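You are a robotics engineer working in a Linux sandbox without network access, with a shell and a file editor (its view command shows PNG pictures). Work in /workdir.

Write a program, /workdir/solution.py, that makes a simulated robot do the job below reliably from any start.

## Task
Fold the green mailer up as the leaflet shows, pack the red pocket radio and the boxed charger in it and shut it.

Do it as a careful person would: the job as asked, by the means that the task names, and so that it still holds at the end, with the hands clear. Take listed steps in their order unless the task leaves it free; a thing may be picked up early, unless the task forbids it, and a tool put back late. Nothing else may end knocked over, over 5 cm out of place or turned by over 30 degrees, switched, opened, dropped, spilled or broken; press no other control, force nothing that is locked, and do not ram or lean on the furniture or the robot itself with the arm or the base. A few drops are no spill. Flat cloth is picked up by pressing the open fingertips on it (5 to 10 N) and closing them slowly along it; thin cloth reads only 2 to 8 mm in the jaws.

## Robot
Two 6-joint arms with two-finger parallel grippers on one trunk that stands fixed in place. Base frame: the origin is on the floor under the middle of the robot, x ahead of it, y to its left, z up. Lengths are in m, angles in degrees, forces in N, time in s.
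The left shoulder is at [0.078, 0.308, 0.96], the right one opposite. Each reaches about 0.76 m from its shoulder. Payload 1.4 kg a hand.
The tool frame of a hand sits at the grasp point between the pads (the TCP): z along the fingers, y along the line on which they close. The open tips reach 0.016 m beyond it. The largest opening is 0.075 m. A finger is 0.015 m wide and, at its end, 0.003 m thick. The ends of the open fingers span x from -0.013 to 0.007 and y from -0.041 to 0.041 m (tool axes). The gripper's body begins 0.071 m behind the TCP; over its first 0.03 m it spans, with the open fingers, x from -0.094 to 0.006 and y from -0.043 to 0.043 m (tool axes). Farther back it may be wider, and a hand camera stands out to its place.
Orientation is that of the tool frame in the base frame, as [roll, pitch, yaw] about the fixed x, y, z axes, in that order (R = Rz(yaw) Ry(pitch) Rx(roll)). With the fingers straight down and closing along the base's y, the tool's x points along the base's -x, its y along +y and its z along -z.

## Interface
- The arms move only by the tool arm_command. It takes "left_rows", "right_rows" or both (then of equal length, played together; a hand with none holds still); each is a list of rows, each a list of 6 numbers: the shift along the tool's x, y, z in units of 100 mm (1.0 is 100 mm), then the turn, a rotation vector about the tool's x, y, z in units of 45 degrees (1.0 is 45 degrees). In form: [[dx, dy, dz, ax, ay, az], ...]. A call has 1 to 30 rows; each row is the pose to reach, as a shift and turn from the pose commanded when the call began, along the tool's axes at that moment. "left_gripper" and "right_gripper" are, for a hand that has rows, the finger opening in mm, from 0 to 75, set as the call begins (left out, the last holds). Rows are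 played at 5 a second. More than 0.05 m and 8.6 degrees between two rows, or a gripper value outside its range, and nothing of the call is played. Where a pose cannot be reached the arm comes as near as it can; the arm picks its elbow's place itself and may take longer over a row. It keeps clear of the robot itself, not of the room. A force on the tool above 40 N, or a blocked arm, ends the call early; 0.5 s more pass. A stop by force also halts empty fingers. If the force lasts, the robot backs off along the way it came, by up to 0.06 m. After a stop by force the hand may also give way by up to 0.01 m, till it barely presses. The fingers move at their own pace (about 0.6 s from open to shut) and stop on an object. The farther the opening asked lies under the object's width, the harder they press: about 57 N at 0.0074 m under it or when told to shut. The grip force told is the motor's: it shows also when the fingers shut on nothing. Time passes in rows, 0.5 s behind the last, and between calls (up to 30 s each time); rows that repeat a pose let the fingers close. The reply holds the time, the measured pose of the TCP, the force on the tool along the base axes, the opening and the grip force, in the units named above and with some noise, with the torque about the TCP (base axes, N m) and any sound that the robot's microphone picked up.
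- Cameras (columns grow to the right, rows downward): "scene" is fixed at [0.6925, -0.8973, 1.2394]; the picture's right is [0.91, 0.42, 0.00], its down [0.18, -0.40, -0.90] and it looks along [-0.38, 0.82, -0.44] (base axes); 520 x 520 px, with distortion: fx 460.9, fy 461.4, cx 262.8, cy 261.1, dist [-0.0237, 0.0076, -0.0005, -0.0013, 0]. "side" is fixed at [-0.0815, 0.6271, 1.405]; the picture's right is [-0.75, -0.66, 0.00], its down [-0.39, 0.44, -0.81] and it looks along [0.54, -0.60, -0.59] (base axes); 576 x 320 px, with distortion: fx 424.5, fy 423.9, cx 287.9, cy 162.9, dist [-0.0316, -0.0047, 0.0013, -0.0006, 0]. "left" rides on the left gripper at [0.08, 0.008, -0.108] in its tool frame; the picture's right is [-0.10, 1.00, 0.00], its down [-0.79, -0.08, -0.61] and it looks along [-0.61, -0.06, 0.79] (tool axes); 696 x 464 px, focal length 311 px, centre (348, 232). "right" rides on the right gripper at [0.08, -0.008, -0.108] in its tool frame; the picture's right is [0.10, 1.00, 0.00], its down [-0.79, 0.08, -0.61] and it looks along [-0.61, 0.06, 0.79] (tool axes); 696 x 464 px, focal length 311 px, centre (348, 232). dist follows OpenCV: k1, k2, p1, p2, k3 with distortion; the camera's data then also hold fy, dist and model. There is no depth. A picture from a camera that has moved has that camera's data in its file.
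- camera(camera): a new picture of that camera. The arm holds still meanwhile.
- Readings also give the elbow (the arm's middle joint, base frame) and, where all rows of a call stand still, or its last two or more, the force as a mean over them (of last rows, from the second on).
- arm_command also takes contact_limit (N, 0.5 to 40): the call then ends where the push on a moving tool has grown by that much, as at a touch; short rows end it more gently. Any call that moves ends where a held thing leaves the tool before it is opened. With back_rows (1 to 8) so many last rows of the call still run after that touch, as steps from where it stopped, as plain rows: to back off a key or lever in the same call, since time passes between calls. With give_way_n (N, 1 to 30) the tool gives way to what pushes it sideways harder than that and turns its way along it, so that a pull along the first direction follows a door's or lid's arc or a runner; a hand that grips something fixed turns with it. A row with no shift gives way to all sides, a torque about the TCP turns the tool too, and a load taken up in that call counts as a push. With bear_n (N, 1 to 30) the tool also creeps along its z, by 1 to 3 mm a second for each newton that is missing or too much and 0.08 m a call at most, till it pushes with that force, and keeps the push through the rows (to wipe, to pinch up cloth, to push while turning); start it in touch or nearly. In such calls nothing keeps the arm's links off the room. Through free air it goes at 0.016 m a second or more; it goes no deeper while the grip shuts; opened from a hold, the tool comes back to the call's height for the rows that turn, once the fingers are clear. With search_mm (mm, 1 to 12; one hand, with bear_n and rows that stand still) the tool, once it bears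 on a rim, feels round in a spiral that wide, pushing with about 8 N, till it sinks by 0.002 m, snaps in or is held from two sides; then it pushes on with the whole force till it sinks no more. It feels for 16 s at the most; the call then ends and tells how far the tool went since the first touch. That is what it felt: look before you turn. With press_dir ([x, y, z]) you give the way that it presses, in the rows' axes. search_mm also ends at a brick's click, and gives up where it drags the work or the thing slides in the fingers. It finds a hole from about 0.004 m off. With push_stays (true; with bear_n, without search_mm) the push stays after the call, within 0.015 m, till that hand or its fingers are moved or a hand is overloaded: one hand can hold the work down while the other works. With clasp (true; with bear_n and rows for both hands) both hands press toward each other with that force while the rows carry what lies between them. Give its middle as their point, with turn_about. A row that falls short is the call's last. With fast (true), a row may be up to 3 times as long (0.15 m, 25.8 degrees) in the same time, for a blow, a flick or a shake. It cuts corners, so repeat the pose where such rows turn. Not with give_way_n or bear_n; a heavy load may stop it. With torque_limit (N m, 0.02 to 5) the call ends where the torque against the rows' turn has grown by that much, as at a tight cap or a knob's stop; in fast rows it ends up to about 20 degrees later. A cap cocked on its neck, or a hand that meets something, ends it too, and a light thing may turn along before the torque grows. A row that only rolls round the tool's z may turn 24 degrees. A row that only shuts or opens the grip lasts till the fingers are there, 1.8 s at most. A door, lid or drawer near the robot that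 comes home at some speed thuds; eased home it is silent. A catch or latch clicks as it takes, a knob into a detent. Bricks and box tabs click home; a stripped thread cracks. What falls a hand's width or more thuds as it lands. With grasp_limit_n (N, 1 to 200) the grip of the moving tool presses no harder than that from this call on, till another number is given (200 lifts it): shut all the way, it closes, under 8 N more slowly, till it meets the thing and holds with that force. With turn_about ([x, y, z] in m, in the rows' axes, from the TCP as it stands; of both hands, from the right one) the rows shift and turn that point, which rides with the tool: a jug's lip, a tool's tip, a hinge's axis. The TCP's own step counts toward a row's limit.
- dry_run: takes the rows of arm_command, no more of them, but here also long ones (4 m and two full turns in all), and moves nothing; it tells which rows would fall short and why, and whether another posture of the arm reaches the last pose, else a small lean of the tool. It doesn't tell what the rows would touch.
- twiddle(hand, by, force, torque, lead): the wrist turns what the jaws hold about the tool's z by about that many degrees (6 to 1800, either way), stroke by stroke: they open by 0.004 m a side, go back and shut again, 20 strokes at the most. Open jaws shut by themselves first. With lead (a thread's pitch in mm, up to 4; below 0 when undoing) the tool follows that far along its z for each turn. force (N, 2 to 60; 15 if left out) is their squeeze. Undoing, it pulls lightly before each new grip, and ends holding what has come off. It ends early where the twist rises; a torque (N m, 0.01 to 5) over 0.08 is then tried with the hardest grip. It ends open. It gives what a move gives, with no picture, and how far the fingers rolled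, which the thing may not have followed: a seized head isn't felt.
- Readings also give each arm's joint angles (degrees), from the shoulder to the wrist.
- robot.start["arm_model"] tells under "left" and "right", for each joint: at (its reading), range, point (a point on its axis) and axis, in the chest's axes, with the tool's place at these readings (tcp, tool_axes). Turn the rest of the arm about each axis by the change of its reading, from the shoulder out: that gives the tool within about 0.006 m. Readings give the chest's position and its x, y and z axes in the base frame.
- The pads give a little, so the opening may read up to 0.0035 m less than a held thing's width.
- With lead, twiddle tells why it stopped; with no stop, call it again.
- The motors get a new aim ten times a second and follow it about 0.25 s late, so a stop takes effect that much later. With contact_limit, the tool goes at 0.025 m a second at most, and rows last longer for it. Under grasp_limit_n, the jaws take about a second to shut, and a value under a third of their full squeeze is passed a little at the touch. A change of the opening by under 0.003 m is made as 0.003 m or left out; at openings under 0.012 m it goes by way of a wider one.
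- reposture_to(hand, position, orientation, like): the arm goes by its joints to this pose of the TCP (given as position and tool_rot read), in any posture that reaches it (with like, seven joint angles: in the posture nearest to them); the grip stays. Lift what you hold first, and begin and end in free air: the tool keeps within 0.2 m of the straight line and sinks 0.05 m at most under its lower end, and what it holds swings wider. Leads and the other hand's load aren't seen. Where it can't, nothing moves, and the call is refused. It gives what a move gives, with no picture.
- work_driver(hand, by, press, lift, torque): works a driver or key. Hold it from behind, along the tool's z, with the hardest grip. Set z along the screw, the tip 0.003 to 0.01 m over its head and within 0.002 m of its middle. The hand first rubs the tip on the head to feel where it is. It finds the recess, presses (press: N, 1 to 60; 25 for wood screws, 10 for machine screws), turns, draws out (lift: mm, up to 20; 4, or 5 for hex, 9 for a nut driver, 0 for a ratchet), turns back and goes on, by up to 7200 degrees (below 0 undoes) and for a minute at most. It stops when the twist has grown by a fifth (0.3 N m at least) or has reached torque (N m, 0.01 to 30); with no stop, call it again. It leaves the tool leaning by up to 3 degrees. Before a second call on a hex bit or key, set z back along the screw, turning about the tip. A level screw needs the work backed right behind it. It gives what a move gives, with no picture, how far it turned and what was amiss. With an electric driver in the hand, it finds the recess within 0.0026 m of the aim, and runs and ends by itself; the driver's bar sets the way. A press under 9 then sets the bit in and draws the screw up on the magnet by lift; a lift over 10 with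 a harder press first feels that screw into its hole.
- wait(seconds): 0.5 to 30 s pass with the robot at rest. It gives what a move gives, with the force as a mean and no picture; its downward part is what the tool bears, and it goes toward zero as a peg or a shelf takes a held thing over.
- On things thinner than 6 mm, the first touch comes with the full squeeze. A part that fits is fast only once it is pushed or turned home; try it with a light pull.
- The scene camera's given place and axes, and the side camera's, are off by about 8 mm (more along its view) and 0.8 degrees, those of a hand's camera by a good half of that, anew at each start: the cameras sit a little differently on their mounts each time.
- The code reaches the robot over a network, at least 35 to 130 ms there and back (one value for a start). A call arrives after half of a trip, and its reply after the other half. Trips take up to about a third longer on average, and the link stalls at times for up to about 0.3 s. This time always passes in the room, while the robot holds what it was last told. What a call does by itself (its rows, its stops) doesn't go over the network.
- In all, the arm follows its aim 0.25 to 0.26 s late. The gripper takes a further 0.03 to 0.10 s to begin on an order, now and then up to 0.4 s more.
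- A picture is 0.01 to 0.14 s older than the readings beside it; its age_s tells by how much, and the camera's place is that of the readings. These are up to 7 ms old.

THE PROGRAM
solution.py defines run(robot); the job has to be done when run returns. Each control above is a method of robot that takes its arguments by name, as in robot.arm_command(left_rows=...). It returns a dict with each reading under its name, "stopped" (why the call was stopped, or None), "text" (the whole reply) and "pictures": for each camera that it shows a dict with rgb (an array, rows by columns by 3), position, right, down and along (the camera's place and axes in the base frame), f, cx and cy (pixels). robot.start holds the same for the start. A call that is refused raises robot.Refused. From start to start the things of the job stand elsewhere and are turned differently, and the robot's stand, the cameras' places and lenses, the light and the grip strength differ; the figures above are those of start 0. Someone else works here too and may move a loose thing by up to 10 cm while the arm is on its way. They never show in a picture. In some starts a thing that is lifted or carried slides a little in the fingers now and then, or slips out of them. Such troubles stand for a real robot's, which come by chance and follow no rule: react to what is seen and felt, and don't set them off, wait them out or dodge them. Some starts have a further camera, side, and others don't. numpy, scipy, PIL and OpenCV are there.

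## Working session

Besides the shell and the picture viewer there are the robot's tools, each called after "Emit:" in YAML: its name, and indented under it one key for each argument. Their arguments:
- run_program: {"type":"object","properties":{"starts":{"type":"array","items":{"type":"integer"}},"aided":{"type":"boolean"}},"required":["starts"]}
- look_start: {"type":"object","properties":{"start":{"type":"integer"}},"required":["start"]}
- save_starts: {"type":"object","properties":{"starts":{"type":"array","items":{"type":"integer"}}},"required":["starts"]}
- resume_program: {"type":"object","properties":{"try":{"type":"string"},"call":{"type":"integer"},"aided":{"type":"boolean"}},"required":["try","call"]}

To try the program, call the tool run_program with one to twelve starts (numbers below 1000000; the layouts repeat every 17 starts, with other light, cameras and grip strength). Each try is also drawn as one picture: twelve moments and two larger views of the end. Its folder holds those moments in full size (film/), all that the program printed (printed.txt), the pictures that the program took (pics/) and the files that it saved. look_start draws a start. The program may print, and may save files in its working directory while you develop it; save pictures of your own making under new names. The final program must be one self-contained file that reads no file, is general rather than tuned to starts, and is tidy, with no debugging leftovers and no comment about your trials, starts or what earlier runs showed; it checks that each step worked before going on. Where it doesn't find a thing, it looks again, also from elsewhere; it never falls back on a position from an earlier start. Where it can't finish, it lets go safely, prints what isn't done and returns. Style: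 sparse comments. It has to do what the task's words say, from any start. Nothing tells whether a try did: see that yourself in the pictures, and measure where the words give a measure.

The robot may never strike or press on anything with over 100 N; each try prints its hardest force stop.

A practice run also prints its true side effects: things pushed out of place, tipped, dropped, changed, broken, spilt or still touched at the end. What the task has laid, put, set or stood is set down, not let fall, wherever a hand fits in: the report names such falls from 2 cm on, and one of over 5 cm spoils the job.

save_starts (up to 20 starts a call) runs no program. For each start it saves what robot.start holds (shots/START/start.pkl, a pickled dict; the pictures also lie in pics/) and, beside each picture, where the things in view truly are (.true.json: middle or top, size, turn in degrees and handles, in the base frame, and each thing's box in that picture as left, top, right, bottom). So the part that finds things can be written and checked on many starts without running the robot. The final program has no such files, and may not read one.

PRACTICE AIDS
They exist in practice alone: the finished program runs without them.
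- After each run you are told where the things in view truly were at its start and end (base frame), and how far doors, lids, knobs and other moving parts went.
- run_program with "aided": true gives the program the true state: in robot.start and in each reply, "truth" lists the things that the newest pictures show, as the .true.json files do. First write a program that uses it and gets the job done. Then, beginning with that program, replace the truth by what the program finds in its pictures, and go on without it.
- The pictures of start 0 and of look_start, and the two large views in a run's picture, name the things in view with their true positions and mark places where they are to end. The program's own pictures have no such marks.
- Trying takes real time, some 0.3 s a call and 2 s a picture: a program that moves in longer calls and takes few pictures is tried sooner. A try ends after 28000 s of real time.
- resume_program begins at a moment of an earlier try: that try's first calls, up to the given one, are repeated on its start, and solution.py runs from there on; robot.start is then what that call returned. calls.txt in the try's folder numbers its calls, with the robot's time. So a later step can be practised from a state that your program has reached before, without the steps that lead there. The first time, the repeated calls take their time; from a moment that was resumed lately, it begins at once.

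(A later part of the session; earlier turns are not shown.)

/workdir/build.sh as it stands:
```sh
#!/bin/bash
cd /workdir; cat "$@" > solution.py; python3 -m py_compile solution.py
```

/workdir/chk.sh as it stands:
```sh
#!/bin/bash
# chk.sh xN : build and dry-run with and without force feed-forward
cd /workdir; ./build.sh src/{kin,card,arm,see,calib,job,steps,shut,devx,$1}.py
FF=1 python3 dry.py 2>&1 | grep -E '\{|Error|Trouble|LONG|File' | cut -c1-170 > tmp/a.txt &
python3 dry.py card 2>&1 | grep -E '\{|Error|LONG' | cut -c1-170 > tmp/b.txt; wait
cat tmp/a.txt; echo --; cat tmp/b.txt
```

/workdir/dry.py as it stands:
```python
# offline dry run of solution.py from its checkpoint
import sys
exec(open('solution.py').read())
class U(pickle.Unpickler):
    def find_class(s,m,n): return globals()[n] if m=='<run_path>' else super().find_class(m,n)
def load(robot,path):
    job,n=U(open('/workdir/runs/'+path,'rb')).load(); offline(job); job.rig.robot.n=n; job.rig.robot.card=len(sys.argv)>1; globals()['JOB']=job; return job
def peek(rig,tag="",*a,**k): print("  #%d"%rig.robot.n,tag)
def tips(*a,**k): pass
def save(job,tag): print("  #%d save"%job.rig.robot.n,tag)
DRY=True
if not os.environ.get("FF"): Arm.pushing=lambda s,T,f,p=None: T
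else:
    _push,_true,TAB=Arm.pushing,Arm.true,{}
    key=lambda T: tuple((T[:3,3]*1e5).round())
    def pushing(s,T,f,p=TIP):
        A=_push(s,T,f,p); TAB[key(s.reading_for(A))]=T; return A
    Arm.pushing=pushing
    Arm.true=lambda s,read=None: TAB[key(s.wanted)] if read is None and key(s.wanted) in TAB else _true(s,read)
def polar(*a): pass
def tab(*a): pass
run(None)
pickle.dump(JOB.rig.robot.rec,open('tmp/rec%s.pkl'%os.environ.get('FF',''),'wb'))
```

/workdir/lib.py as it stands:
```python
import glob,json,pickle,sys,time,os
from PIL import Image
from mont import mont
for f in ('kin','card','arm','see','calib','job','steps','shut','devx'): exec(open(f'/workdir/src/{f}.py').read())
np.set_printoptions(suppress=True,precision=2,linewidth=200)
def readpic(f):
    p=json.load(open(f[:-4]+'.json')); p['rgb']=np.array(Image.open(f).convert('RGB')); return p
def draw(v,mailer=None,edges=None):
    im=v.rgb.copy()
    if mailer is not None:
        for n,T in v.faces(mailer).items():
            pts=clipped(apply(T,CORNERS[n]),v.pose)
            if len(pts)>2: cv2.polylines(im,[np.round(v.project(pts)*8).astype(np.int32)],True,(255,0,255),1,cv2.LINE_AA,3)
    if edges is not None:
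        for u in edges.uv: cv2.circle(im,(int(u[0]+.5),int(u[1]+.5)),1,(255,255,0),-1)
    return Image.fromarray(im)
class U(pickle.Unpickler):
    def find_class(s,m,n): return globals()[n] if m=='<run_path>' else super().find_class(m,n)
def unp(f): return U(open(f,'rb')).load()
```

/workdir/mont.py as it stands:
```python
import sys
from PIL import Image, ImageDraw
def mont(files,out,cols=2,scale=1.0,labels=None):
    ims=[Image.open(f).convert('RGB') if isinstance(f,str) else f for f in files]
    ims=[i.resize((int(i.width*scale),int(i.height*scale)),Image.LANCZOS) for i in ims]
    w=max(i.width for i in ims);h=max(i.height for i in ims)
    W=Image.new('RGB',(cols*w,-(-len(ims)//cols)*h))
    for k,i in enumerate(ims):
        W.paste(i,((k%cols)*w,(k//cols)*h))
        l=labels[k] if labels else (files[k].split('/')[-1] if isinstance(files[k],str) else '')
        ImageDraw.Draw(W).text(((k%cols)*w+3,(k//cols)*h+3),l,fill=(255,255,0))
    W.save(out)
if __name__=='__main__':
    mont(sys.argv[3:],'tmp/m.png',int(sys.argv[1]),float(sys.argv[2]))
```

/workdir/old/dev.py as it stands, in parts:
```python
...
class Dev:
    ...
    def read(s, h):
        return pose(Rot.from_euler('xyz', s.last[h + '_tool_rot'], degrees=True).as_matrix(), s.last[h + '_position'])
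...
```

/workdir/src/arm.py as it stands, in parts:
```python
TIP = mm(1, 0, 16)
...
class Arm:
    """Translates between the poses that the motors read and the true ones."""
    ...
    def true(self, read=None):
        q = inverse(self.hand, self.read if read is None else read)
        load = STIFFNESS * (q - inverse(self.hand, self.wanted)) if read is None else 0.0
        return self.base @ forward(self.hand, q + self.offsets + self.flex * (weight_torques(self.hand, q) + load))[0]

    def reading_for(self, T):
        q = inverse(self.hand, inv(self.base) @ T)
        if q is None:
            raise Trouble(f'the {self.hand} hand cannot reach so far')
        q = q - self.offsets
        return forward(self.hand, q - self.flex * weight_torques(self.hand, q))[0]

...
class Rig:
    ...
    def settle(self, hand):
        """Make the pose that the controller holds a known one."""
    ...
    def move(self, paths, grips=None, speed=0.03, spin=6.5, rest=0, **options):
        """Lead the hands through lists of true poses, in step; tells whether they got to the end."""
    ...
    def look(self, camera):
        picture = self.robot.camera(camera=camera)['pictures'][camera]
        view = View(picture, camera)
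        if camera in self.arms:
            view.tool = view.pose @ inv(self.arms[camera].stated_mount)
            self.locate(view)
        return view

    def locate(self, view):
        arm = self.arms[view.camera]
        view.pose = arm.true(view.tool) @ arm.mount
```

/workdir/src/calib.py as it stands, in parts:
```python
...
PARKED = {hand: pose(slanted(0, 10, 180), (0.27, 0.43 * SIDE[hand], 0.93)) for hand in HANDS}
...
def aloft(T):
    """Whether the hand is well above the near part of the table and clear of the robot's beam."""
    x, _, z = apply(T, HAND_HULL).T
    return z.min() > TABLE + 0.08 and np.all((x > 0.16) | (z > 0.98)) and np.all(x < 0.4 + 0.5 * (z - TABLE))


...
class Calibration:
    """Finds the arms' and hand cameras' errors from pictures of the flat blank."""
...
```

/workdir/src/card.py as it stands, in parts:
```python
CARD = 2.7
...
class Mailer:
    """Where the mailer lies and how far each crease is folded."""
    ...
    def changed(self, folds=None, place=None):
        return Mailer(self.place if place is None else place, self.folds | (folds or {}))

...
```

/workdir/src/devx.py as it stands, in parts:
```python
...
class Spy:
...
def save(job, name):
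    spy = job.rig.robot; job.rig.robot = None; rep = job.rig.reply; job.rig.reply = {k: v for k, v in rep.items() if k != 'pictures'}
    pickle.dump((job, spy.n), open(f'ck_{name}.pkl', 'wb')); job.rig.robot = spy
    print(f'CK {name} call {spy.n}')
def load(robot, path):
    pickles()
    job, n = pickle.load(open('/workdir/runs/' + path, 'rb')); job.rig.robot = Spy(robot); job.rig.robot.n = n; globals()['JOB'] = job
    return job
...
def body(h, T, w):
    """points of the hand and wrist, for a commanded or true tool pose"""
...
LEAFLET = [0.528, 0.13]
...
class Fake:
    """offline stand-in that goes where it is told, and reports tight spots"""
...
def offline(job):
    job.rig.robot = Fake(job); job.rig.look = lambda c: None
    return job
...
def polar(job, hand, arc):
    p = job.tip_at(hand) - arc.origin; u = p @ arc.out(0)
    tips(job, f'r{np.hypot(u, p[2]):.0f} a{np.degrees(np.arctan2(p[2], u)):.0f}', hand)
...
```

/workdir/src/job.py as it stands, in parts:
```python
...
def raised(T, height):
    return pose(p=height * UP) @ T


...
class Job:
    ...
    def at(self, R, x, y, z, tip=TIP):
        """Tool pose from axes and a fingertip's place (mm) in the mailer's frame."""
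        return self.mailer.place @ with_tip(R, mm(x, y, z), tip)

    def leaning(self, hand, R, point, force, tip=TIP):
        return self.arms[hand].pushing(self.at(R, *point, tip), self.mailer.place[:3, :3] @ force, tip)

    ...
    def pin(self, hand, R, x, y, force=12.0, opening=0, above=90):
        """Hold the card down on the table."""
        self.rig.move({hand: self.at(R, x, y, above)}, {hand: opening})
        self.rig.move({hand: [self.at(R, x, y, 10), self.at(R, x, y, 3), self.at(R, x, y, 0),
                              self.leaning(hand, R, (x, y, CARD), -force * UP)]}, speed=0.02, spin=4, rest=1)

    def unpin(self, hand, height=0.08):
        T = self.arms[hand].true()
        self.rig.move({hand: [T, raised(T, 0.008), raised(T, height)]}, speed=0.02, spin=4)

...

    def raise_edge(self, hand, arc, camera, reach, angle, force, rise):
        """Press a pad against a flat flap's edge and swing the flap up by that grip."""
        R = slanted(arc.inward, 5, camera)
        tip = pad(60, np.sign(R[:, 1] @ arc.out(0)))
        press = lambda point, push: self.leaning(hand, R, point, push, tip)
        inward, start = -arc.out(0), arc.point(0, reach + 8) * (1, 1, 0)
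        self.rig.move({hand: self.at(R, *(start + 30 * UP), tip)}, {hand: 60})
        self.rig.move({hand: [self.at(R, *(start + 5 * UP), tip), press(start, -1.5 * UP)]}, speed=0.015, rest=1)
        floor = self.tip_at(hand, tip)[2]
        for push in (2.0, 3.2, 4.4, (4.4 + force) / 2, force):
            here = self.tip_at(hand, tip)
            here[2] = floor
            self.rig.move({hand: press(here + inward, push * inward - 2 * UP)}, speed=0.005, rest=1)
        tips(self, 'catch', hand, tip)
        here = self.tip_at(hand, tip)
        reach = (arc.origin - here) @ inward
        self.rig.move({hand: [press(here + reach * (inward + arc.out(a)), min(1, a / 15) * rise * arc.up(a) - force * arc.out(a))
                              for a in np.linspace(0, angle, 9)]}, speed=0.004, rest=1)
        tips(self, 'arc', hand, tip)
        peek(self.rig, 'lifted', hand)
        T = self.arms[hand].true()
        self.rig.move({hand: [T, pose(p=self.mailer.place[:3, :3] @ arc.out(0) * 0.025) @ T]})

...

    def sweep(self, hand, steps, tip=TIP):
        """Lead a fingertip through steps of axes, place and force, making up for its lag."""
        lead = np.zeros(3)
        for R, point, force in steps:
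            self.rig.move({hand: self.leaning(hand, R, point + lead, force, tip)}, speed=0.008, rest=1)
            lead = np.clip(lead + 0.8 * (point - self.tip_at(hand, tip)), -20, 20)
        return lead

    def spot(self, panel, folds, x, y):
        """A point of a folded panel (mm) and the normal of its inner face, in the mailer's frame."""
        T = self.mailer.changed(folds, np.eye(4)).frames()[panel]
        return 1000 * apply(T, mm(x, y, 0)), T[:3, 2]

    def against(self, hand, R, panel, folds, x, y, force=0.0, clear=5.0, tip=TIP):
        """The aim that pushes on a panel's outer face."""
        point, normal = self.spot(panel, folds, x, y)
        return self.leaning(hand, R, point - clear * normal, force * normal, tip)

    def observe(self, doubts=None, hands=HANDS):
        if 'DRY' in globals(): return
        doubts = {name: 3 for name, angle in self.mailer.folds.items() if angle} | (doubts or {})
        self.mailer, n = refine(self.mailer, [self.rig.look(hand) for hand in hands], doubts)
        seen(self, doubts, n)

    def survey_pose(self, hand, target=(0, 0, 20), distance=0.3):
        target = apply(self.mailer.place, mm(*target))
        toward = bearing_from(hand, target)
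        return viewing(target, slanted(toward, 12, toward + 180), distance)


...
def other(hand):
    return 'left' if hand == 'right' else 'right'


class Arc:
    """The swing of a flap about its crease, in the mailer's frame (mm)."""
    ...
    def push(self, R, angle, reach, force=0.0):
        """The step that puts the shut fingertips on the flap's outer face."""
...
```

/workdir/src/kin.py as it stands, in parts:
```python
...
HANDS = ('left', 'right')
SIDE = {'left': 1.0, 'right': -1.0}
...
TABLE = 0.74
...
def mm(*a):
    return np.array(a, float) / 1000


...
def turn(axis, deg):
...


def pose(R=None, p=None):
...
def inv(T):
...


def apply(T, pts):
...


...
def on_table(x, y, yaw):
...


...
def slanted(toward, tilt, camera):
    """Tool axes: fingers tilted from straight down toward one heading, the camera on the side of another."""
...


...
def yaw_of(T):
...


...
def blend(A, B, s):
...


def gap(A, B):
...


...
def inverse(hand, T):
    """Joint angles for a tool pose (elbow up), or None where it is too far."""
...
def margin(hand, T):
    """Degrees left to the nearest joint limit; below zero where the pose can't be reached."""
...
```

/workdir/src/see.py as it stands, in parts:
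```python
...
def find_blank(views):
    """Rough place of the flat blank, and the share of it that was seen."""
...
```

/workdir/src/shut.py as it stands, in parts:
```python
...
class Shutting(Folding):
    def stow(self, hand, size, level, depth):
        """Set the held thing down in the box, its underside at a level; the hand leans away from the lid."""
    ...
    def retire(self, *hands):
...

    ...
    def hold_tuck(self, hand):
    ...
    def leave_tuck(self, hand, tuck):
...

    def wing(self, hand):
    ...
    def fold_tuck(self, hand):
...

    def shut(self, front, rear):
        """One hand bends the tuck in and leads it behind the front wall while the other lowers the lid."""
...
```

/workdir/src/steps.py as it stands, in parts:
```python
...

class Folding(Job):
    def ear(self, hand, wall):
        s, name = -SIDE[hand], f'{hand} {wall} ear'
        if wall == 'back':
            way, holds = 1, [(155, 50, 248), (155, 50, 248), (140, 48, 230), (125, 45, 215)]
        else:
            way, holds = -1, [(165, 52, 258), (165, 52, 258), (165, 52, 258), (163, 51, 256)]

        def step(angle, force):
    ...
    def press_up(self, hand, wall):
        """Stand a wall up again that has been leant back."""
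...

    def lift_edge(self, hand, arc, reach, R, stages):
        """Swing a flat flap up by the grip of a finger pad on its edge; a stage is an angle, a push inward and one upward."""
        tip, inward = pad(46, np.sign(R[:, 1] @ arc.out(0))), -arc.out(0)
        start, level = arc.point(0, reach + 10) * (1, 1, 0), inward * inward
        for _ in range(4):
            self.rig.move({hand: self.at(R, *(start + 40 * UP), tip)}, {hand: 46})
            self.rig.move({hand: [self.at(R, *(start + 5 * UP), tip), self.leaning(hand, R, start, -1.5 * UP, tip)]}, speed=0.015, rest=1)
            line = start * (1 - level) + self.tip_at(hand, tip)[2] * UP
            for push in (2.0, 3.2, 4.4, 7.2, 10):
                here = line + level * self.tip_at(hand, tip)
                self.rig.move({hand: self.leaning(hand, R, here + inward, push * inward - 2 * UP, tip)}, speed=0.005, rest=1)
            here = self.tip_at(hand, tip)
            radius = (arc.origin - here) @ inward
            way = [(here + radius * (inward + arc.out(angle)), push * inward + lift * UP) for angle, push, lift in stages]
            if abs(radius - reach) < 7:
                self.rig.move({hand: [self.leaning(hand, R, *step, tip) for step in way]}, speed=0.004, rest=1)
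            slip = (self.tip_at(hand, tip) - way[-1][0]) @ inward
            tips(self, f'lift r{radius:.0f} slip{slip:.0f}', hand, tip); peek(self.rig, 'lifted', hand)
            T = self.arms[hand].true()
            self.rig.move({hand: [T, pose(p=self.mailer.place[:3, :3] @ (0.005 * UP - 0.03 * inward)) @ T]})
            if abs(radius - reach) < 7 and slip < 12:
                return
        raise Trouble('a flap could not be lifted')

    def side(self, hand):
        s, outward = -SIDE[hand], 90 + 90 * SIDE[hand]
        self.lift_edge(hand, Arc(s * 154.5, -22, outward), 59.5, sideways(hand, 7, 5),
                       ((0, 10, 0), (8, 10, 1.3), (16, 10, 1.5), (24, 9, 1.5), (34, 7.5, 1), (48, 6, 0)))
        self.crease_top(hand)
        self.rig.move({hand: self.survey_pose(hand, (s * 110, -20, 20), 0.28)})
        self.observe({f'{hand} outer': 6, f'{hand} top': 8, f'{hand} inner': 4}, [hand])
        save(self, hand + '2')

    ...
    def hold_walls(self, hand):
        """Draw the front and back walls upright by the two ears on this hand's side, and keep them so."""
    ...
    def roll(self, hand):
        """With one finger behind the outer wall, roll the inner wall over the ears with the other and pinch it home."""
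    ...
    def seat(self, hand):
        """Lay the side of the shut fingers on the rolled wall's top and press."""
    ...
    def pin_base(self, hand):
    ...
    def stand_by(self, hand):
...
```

```bash
cd /workdir; python3 - <<'E'
import json,glob,pickle
for s in range(17):
    d={}
    for f in glob.glob(f'/workdir/shots/{s}/pics/*.true.json'):
        for t in json.load(open(f))['things']: d[t['name']]=t
    print(s, [(n,t['centre'],t['yaw'],t['size']) for n,t in d.items() if not any(w in n for w in ('mailer','radio','charger'))])
E
grep -h -o "'name': 'leaflet'[^}]*" -r runs/*/printed.txt | head -2; grep -l leaflet runs/*/pics/*.json 2>/dev/null | head -3
```

```text
0 [('leaflet', [0.622, 0.309, 0.873], -86.0, [0.42, 0.193, 0.265])]
1 []
2 []
3 []
4 []
5 []
6 []
7 []
8 []
9 []
10 []
11 [('leaflet', [0.66, 0.366, 0.873], -82.0, [0.42, 0.193, 0.265])]
12 [('leaflet', [0.683, 0.267, 0.873], -95.0, [0.42, 0.193, 0.265])]
13 []
14 []
15 [('leaflet', [0.654, 0.356, 0.873], -96.0, [0.42, 0.193, 0.265]), ('folded orange t-shirt', [0.45, 0.869, 0.73], -91.0, [0.189, 0.229, 0.021])]
16 []
'name': 'leaflet', 'centre': [0.622, 0.309, 0.873], 'size': [0.42, 0.193, 0.265], 'yaw': -86.0, 'tilt': 0, 'foot_top_z': [0.74, 1.005]
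```

```bash
cd /workdir; cp -r src old/src_ctx7; cat > src/walls.py <<'E'


class Walls(Job):
    """The front and back walls are folded with the lid to the robot's right: the left hand is at the front, the right at the lid."""
    FRONT, BACK = Arc(20, -51.4, -90), Arc(0, 51.4, 90)

    def under(self, hand, angle, reach, tilt, force=0.0):
        arc = self.FRONT if hand == 'left' else self.BACK
        return self.leaning(hand, *arc.push(slanted(arc.inward, tilt, 0), angle, reach, force))

    def stand_off(self):
        self.rig.move({'left': self.at(slanted(100, 22, 0), 10, -175, 140), 'right': self.at(slanted(-90, 22, 0), 10, 215, 170)},
                      dict.fromkeys(HANDS, 75))

    def break_creases(self):
        """Bend the blank at the back wall's foot, then at the front wall's, so that fingers fit under both."""
        self.pin('right', slanted(-90, 45, 0), 20, 75, 20)
        self.lift_edge('left', Arc(20, 51.4, -90), 160.8, slanted(90, 5, 0),
                       ((0, 10, 0), (7, 10.1, 0), (15, 10.3, -0.2), (24, 10.1, -1.8), (33, 9.7, -3.3), (42, 9.1, -4.8)))
        self.rig.move({'left': [self.at(slanted(90, 30, 0), 20, -135, 70), self.under('left', 6, 85, 58)]}, {'left': 0})
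        self.rig.move({'left': [self.under('left', 4, reach, 58) for reach in (70, 46)]}, speed=0.015)
        self.unpin('right', 0.06)
        self.pin('right', slanted(-90, 30, 0), 20, 5, 20, above=70)
        self.rig.move({'left': [self.under('left', angle, 48, 58, force) for angle, force in ((15, 5), (30, 6), (45, 5))]}, speed=0.008, rest=1)
        self.rig.move({'left': [self.under('left', 20, 48, 58), self.under('left', 15, 80, 58), self.at(slanted(90, 56, 0), 0, -110, 60)]})
        self.unpin('right', 0.10)
        self.mailer = self.mailer.changed({'front': 18, 'back': 17})

    def back_wall(self):
        go = lambda *steps, speed=0.008: self.rig.move({'right': [self.under('right', *step) for step in steps]}, speed=speed, rest=1)
        self.pin('left', slanted(90, 55, 0), 0, -25, 18, above=45)
        self.rig.move({'right': [self.at(slanted(-90, 30, 0), 0, 275, 140), self.under('right', 8, 245, 58)]}, {'right': 0})
        go((4, 225, 58), (4, 185, 58), speed=0.03)
        go((15, 180, 65, 1), (30, 150, 72, 1.5), (45, 100, 70, 2.5), speed=0.012)
        go((60, 60, 62, 4), (75, 46, 55, 5), (90, 46, 45, 5))
        go((110, 46, 30, 5), (135, 46, 20, 5))
        T = self.arms['left'].true()
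        self.rig.move({'left': [T, raised(T, 0.005), self.at(slanted(90, 55, 0), 0, -110, 32), self.at(slanted(90, 50, 0), 0, -200, 50)]})
        for step in ((148, 45, 10, 10), (155, 45, 5, 15), (158, 45, 5, 20)):
            go(step)
        polar(self, 'right', self.BACK); peek(self.rig, 'back', 'left')
        go((145, 46, 10, 5), (120, 46, 25, 2), (90, 46, 45), (60, 60, 50), (50, 150, 35), speed=0.02)
        self.mailer = self.mailer.changed({'back': 80, 'left back ear': -8, 'right back ear': -8})

    def front_wall(self):
        over, R = slanted(180, 22, 0), slanted(90, 57, 0)
        self.rig.move({'right': [self.at(over, 0, 150, 235), self.at(over, -20, -15, 235)]})
        self.pin('right', slanted(240, 10, 0), -22, 10, 20, above=150)
        self.rig.move({'left': [self.at(slanted(90, 45, 0), 22, -135, 50), self.under('left', 6, 80, 58)]}, {'left': 0})
        self.rig.move({'left': self.under('left', 6, 46, 58)}, speed=0.015)
        self.sweep('left', [self.FRONT.push(R, angle, 48, min(6, angle / 7)) for angle in (20, 35, 50, 65, 80, 95, 110, 122, 134)])
        self.sweep('left', [self.FRONT.push(R, angle, 48, force) for angle, force in ((143, 10), (148, 15), (150, 16))])
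        polar(self, 'left', self.FRONT); peek(self.rig, 'front', 'left')
        self.rig.move({'left': [self.under('left', *step) for step in ((135, 46, 52, 3), (100, 46, 55, 1), (60, 55, 50), (55, 120, 40))]}, speed=0.02)
        self.unpin('right', 0.10)
        self.mailer = self.mailer.changed({'front': 80, 'left front ear': -8, 'right front ear': -8})
        self.rig.move({'right': self.at(slanted(180, 15, 0), 40, -40, 110), 'left': self.at(slanted(110, 25, 0), 0, -190, 130)}, dict.fromkeys(HANDS, 75))

    def carry(self, goal):
        """Draw the mailer over the table by its front wall."""
        point, _ = self.spot('front', {}, 50, -79)
        R = turn((1, 0, 0), 90 - self.mailer.folds['front']) @ slanted(180, 18, 0)
        self.rig.move({'right': self.at(R, *(point - 70 * R[:, 2])), 'left': PARKED['left']}, {'right': 30})
        self.rig.move({'right': self.at(R, *point)}, speed=0.02)
        self.rig.move({}, {'right': 0}, grasp_limit_n=20, rest=4)
        grip = inv(self.mailer.place) @ self.arms['right'].true()
        self.rig.move({'right': [blend(self.mailer.place, goal, t) @ grip for t in np.linspace(0, 1, 7)[1:]]}, spin=5, rest=2)
        place = self.arms['right'].true() @ inv(grip)
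        self.mailer = self.mailer.changed(place=on_table(*place[:2, 3], yaw_of(place)))
        self.rig.move({}, {'right': 30}, rest=3, grasp_limit_n=200)
        self.rig.move({'right': self.at(R, *(point - 70 * R[:, 2]))})
E
python3 - <<'E'
s=open('/workdir/src/steps.py').read()
i,j=s.index('    def lift_edge'),s.index('    def side(self')
lift=s[i:j]; s=s[:i]+s[j:]
s=s.replace('class Folding(Job)','class Folding(Walls)')
open('/workdir/src/steps.py','w').write(s)
s=open('/workdir/src/job.py').read()
i,j=s.index('    def raise_edge'),s.index('    def sweep')
s=s[:i]+lift+s[j:]
i,j=s.index('    def against'),s.index('    def observe')
s=s[:i]+s[j:]
open('/workdir/src/job.py','w').write(s)
E
cat > reh.py <<'E'
# offline rehearsal of the nominal sequence; records true tool poses in the mailer's frame
import sys,pickle
for f in ('kin','card','arm','see','calib','job','walls','steps','shut','devx'): exec(open(f'/workdir/src/{f}.py').read())
def peek(*a,**k): pass
tips=save=polar=tab=peek; DRY=True
_push,_true,TAB=Arm.pushing,Arm.true,{}
key=lambda T: tuple((T[:3,3]*1e5).round())
def pushing(s,T,f,p=TIP):
    A=_push(s,T,f,p); TAB[key(s.reading_for(A))]=T; return A
if os.environ.get('FF'):
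    Arm.pushing=pushing
    Arm.true=lambda s,read=None: TAB[key(s.wanted)] if read is None and key(s.wanted) in TAB else _true(s,read)
else: Arm.pushing=lambda s,T,f,p=None: T
class R0:
    start=pickle.load(open('/workdir/shots/13/start.pkl','rb'))
def fresh():
    job=Shutting(R0); offline(job); job.rig.robot.card=0; job.mailer=Mailer(on_table(0.38,-0.02,180)); job.rig.move(PARKED); return job
def mark(job,tag): MARKS.append((len(job.rig.robot.rec),tag)); print(f'#{job.rig.robot.n}',tag)
MARKS=[]
if __name__=='__main__':
    job=fresh(); rig=job.rig; Fake.wait
    LEAFLET[:]=[2,2]
    survey=lambda x=80: rig.move({h: job.survey_pose(h, (-SIDE[h] * x, -20, 30)) for h in HANDS}, {'left': 75, 'right': 75})
    mark(job,'off'); job.stand_off(); mark(job,'break'); job.break_creases(); mark(job,'off'); job.stand_off(); mark(job,'back'); job.back_wall(); mark(job,'off'); job.stand_off(); mark(job,'front'); job.front_wall()
    mark(job,'carry'); job.carry(on_table(0.38,-0.03,-90)); mark(job,'survey'); survey()
    for hand in HANDS:
        mark(job,'retire'); job.retire(*HANDS); mark(job,'pin'); job.pin_base(other(hand)); mark(job,'ears '+hand); job.ear(hand,'back'); job.ear(hand,'front')
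        if hand=='left': job.unpin(other(hand),0.1)
    mark(job,'press'); job.press_up('right','front'); job.press_up('right','back'); job.stand_by('left'); mark(job,'survey'); survey(); job.retire(*HANDS)
    mark(job,'side left'); job.pin_base('right'); job.side('left'); job.stand_by('right'); mark(job,'survey'); survey()
    mark(job,'roll left'); job.hold_walls('right'); job.rig.clicks=0; job.roll('left'); job.unpin('right', 0.05); rig.move({'right': job.at(slanted(174, 40, 174), 130, -30, 120)}); job.seat('left'); job.stand_by('left'); job.pin_base('left')
    mark(job,'side right'); job.side('right'); job.stand_by('left'); mark(job,'roll right'); job.seat('left'); job.roll('right'); job.seat('right'); job.stand_by('left'); job.stand_by('right')
    mark(job,'stow'); job.retire(*HANDS); job.stow('right',(98,56,18),CARD,11); job.retire('right'); job.stow('left',(75,48,17),21,11); job.retire(*HANDS)
    mark(job,'wing left'); job.hold_tuck('right'); job.wing('left'); job.leave_tuck('right', 0); job.retire('right')
    mark(job,'wing right'); job.hold_tuck('left'); job.wing('right'); job.fold_tuck('left'); job.retire(*HANDS)
    mark(job,'shut'); job.shut('left','right'); job.retire(*HANDS); mark(job,'end')
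    rec=[(n,h,inv(m.place)@T,w) for n,h,T,w,m in rig.robot.rec]
    pickle.dump((rec,MARKS),open('tmp/reh%s.pkl'%os.environ.get('FF',''),'wb'))
E
FF=1 python3 reh.py > tmp/a.txt 2>&1 & python3 reh.py > tmp/b.txt 2>&1; wait; cut -c1-150 tmp/a.txt | tr '\n' ' ' | cut -c1-3500; echo; tail -3 tmp/b.txt
```

```text
#1 off #2 break   #16 {'ltable': 7} #22 off #23 back   #25 {'ltable': 7} #35 off #36 front   #41 {'ltable': 8} #56 carry #62 survey #63 retire #64 pin #66 ears left #87 retire #88 pin #90 ears right #110 press #118 survey #120 side left   #132 {'ltable': 8} #153 survey #154 roll left   #193 {'ltable': 4} #197 side right   #207 {'rtable': 8} #228 roll right   #231 {'ltable': 4} #263 stow #284 wing left #304 wing right #326 shut [ -4.   11.7 147.6] {'left': array([-0.,  0., -0.])} #350 end 

  File "<string>", line 45, in side
  File "<string>", line 90, in lift_edge
Trouble: a flap could not be lifted
```

```bash
cd /workdir; sed -i 's/^else: Arm.pushing=lambda s,T,f,p=None: T/else:\n    Arm.pushing=lambda s,T,f,p=None: T; Arm.true=lambda s,read=None: _true(s,s.wanted if read is None else read); Arm.ahead_of_friction=lambda s,a,b: b/' reh.py; python3 reh.py 2>&1 | tail -2; cat > t13.py <<'E'
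from reh import *
np.set_printoptions(suppress=True,precision=0,linewidth=220)
def stages(f):
    rec,marks=pickle.load(open(f,'rb')); out={}
    for (i,tag),(j,_) in zip(marks,marks[1:]):
        if tag in('survey','carry','off','retire') : continue
        out.setdefault(tag,[]).extend(rec[i:j])
    return out
def thin(r,d=0.012,a=4):
    out=[];last={}
    for n,h,T,w in r:
        if h not in last or gap(last[h],T)[0]>d or gap(last[h],T)[1]>a: out.append((h,T,w)); last[h]=T
    return out
C={k:thin(v) for k,v in stages('tmp/rehFF.pkl').items()}; Tr={k:thin(v) for k,v in stages('tmp/reh.pkl').items()}
def beam(P):
    m=(P[:,2]>.83)&(P[:,2]<.94); return (P[m,0].min()-.13)*1000 if m.any() else 99
def scan(keys,M):
    jm,bm=(99,''),(99,'')
    for k in keys:
        for h,T,w in C[k]:
            W=M@T; jm=min(jm,(round(margin(h,W)),k+':'+h[0]))
            if apply(W,mm(0,0,-100))[0]<0.30: bm=min(bm,(round(beam(body(h,W,w))),k+':'+h[0]))
    return jm,bm
A=['break','back','front']; B=[k for k in C if k not in A]
if __name__=='__main__':
    print({k:len(v) for k,v in C.items()})
    import multiprocessing as mp
    jobs=[(A,c,y,180+d) for d in (0,20) for c in (0.30,0.34,0.38,0.42) for y in (-0.12,-0.06,0.0)]+[(B,c,y,-90+d) for d in (0,12,24) for c in (0.32,0.35,0.38,0.41) for y in (-0.13,-0.08,-0.03)]
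    def f(a): return a[1:],scan(a[0],on_table(*a[1:]))
    with mp.Pool(2) as p:
        for r in p.map(f,jobs): print(*r)
E
time python3 t13.py
```

```text
[ -4.   11.7 147.6] {'left': array([0., 0., 0.])}
#350 endTraceback (most recent call last):
  File "/workdir/t13.py", line 14, in <module>
    C={k:thin(v) for k,v in stages('tmp/rehFF.pkl').items()}; Tr={k:thin(v) for k,v in stages('tmp/reh.pkl').items()}
                            ~~~~~~^^^^^^^^^^^^^^^^^
  File "/workdir/t13.py", line 4, in stages
    rec,marks=pickle.load(open(f,'rb')); out={}
                          ~~~~^^^^^^^^
FileNotFoundError: [Errno 2] No such file or directory: 'tmp/rehFF.pkl'

real	0m0.731s
user	0m0.744s
sys	0m0.046s
```

```bash
cd /workdir; sed -i 's/rehFF.pkl/reh1.pkl/' t13.py; time python3 t13.py | tr -d "'(),"
```

```text
{break: 85 back: 72 front: 72 pin: 39 ears left: 71 ears right: 62 press: 68 side left: 138 roll left: 127 side right: 128 roll right: 104 stow: 112 wing left: 74 wing right: 113 shut: 119}
0.3 -0.12 180 4 back:r -1 front:r
0.3 -0.06 180 16 back:r -1 front:r
0.3 0.0 180 16 back:r -1 front:r
0.34 -0.12 180 -1 back:r 39 front:r
0.34 -0.06 180 12 back:r 39 front:r
0.34 0.0 180 16 back:r 39 front:r
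0.38 -0.12 180 -8 back:r 99 
0.38 -0.06 180 7 back:r 99 
0.38 0.0 180 13 front:r 99 
0.42 -0.12 180 -50 back:r 99 
0.42 -0.06 180 0 back:r 99 
0.42 0.0 180 4 front:r 99 
0.3 -0.12 200 -50 back:r -42 break:l
0.3 -0.06 200 -17 back:r -42 break:l
0.3 0.0 200 -4 back:r -42 break:l
0.34 -0.12 200 -50 back:r -2 break:l
0.34 -0.06 200 -50 back:r -2 break:l
0.34 0.0 200 -50 back:r -2 break:l
0.38 -0.12 200 -50 back:r 38 break:l
0.38 -0.06 200 -50 back:r 38 break:l
0.38 0.0 200 -50 back:r 38 break:l
0.42 -0.12 200 -50 back:r 99 
0.42 -0.06 200 -50 back:r 99 
0.42 0.0 200 -50 back:r 99 
0.32 -0.13 -90 -50 stow:l -28 ears left:l
0.32 -0.08 -90 2 press:r -28 ears left:l
0.32 -0.03 -90 4 press:r -28 ears left:l
0.35 -0.13 -90 -50 stow:l 2 ears left:l
0.35 -0.08 -90 -2 wing right:l 2 ears left:l
0.35 -0.03 -90 6 roll left:r 2 ears left:l
0.38 -0.13 -90 -50 stow:l 32 ears left:l
0.38 -0.08 -90 -50 wing right:l 32 ears left:l
0.38 -0.03 -90 4 wing right:l 32 ears left:l
0.41 -0.13 -90 -50 press:r 66 press:r
0.41 -0.08 -90 -50 stow:l 66 press:r
0.41 -0.03 -90 -50 wing right:l 66 press:r
0.32 -0.13 -78 -50 stow:l -70 ears left:l
0.32 -0.08 -78 -2 side left:l -70 ears left:l
0.32 -0.03 -78 -3 ears left:l -70 ears left:l
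0.35 -0.13 -78 -50 press:r -40 ears left:l
0.35 -0.08 -78 -50 press:r -40 ears left:l
0.35 -0.03 -78 -1 press:r -40 ears left:l
0.38 -0.13 -78 -50 press:r -10 ears left:l
0.38 -0.08 -78 -50 press:r -10 ears left:l
0.38 -0.03 -78 -50 press:r -10 ears left:l
0.41 -0.13 -78 -50 press:r 20 ears left:l
0.41 -0.08 -78 -50 press:r 20 ears left:l
0.41 -0.03 -78 -50 press:r 20 ears left:l
0.32 -0.13 -66 -50 press:r -110 ears left:l
0.32 -0.08 -66 -87 side left:l -110 ears left:l
0.32 -0.03 -66 -82 side left:l -110 ears left:l
0.35 -0.13 -66 -50 press:r -80 ears left:l
0.35 -0.08 -66 -50 press:r -80 ears left:l
0.35 -0.03 -66 -50 press:r -80 ears left:l
0.38 -0.13 -66 -50 press:r -50 ears left:l
0.38 -0.08 -66 -50 press:r -50 ears left:l
0.38 -0.03 -66 -50 press:r -50 ears left:l
0.41 -0.13 -66 -50 ears right:r -20 ears left:l
0.41 -0.08 -66 -50 press:r -20 ears left:l
0.41 -0.03 -66 -50 press:r -20 ears left:l
real	0m12.251s
user	0m19.914s
sys	0m0.150s
```

```bash
cd /workdir; cat > t14.py <<'E'
from t13 import *
def lgap(P,x0,y0):
    z=P[:,2]-TABLE; f=(x0-P[:,0])*0.808+z*0.589; s=y0-P[:,1]
    d=np.where((f<0)&(s<0),np.maximum(f,s),np.hypot(np.maximum(f,0),np.maximum(s,0))); return 1000*d[z<0.28].min()
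for c,y in ((0.38,-0.03),(0.36,-0.04),(0.35,-0.05)):
    print(c,y)
    for x0,y0 in ((0.44,0.05),(0.47,0.05),(0.50,0.05)):
        o=[]
        for k,r in Tr.items():
            M=on_table(c,y,180 if k in A else -90)
            g=min((lgap(body(h,M@T,w),x0,y0),h[0],i) for i,(h,T,w) in enumerate(r))
            if g[0]<25: o.append(f'{k}:{g[1]}{g[2]}={g[0]:.0f}')
        print('  ',x0,*o)
E
python3 t14.py
```

```text
0.38 -0.03
   0.44 break:l39=-4 back:l7=-13 front:l29=-3 ears left:l16=-40 wing left:l31=-6
   0.47 break:l39=20 back:l7=11 front:l29=22 ears left:l16=-16 wing left:l31=18
   0.5 ears left:l16=9
0.36 -0.04
   0.44 break:l39=12 back:l7=3 front:l29=14 ears left:l16=-24 wing left:l31=10
   0.47 ears left:l16=1
   0.5 ears left:l16=25
0.35 -0.05
   0.44 break:l39=20 back:l7=11 front:l29=22 ears left:l16=-16 wing left:l31=18
   0.47 ears left:l16=9
   0.5
```

```bash
cd /workdir; cat > t15.py <<'E'
from lib import *
for p,t,h in (((0.22,0.42,0.95),3,0),((0.30,0.46,1.02),20,5),((0.37,0.32,1.04),36,0),((0.34,0.14,1.03),24,-8)):
    T=pose(slanted(h,t,180+h),p); print(margin('left',T),aloft(T),inverse('left',T),apply(T,mm(80,0,-108)))
E
python3 t15.py; cat > src/x13.py <<'E'
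OVERVIEW = (((0.22, 0.42, 0.95), 3, 0), ((0.30, 0.46, 1.02), 20, 5), ((0.37, 0.32, 1.04), 36, 0), ((0.34, 0.14, 1.03), 24, -8))
def run(robot):
    job = Job(Spy(robot)); rig = job.rig; rig.lenient = True; t0 = time.time()
    for h in HANDS: rig.settle(h)
    rig.move(PARKED); views = []
    for (x, y, z), tilt, toward in OVERVIEW:
        rig.move({h: pose(slanted(SIDE[h] * toward, tilt, 180 + SIDE[h] * toward), (x, SIDE[h] * y, z)) for h in HANDS}, rest=2)
        views += [rig.look(h) for h in HANDS]
    rig.move(PARKED)
    place, share = find_blank(views + [rig.look('scene')])
    job.cal = Calibration(rig); job.mailer = Mailer(job.cal.survey(place, 5))
    for v in views: rig.locate(v)
    t = rig.robot.truth['green mailer']
    print('blank', 1000 * (job.mailer.place[:2, 3] - t['centre'][:2]), round(yaw_of(job.mailer.place) - t['yaw'], 1), 'rms', np.sqrt(np.mean(job.cal.fit.fun[40:] ** 2)).round(2), len(job.cal.views), round(time.time() - t0))
    job.views = views; job.cal.rig = None; job.truth = rig.robot.truth; save(job, 'seen')
E
./build.sh src/{kin,card,arm,see,calib,job,walls,steps,shut,devx,x13}.py; sed -i 's/job,steps,shut/job,walls,steps,shut/' chk.sh; sed -i "s/'job','steps'/'job','walls','steps'/" lib.py
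```

```text
Traceback (most recent call last):
  File "/workdir/t15.py", line 1, in <module>
    from lib import *
  File "/workdir/lib.py", line 4, in <module>
    for f in ('kin','card','arm','see','calib','job','steps','shut','devx'): exec(open(f'/workdir/src/{f}.py').read())
                                                                             ~~~~^^^^^^^^^^^^^^^^^^^^^^^^^^^^^^^^^^^^^
  File "<string>", line 8, in <module>
NameError: name 'Walls' is not defined
```

```bash
cd /workdir; python3 t15.py
```

```text
20.659563241952526 True [-31.58  -9.78 119.88  67.34  88.43 -31.54] [0.13 0.42 1.05]
20.451338234258614 True [-35.24  -3.6   98.6   67.55  80.08 -28.72] [0.19 0.45 1.09]
37.62788736693247 True [ -4.61 -13.83 107.55  50.37  87.29  -3.74] [0.24 0.32 1.08]
23.814046686568588 True [31.71  0.2  93.43 64.19 99.41 21.86] [0.22 0.16 1.1 ]
```

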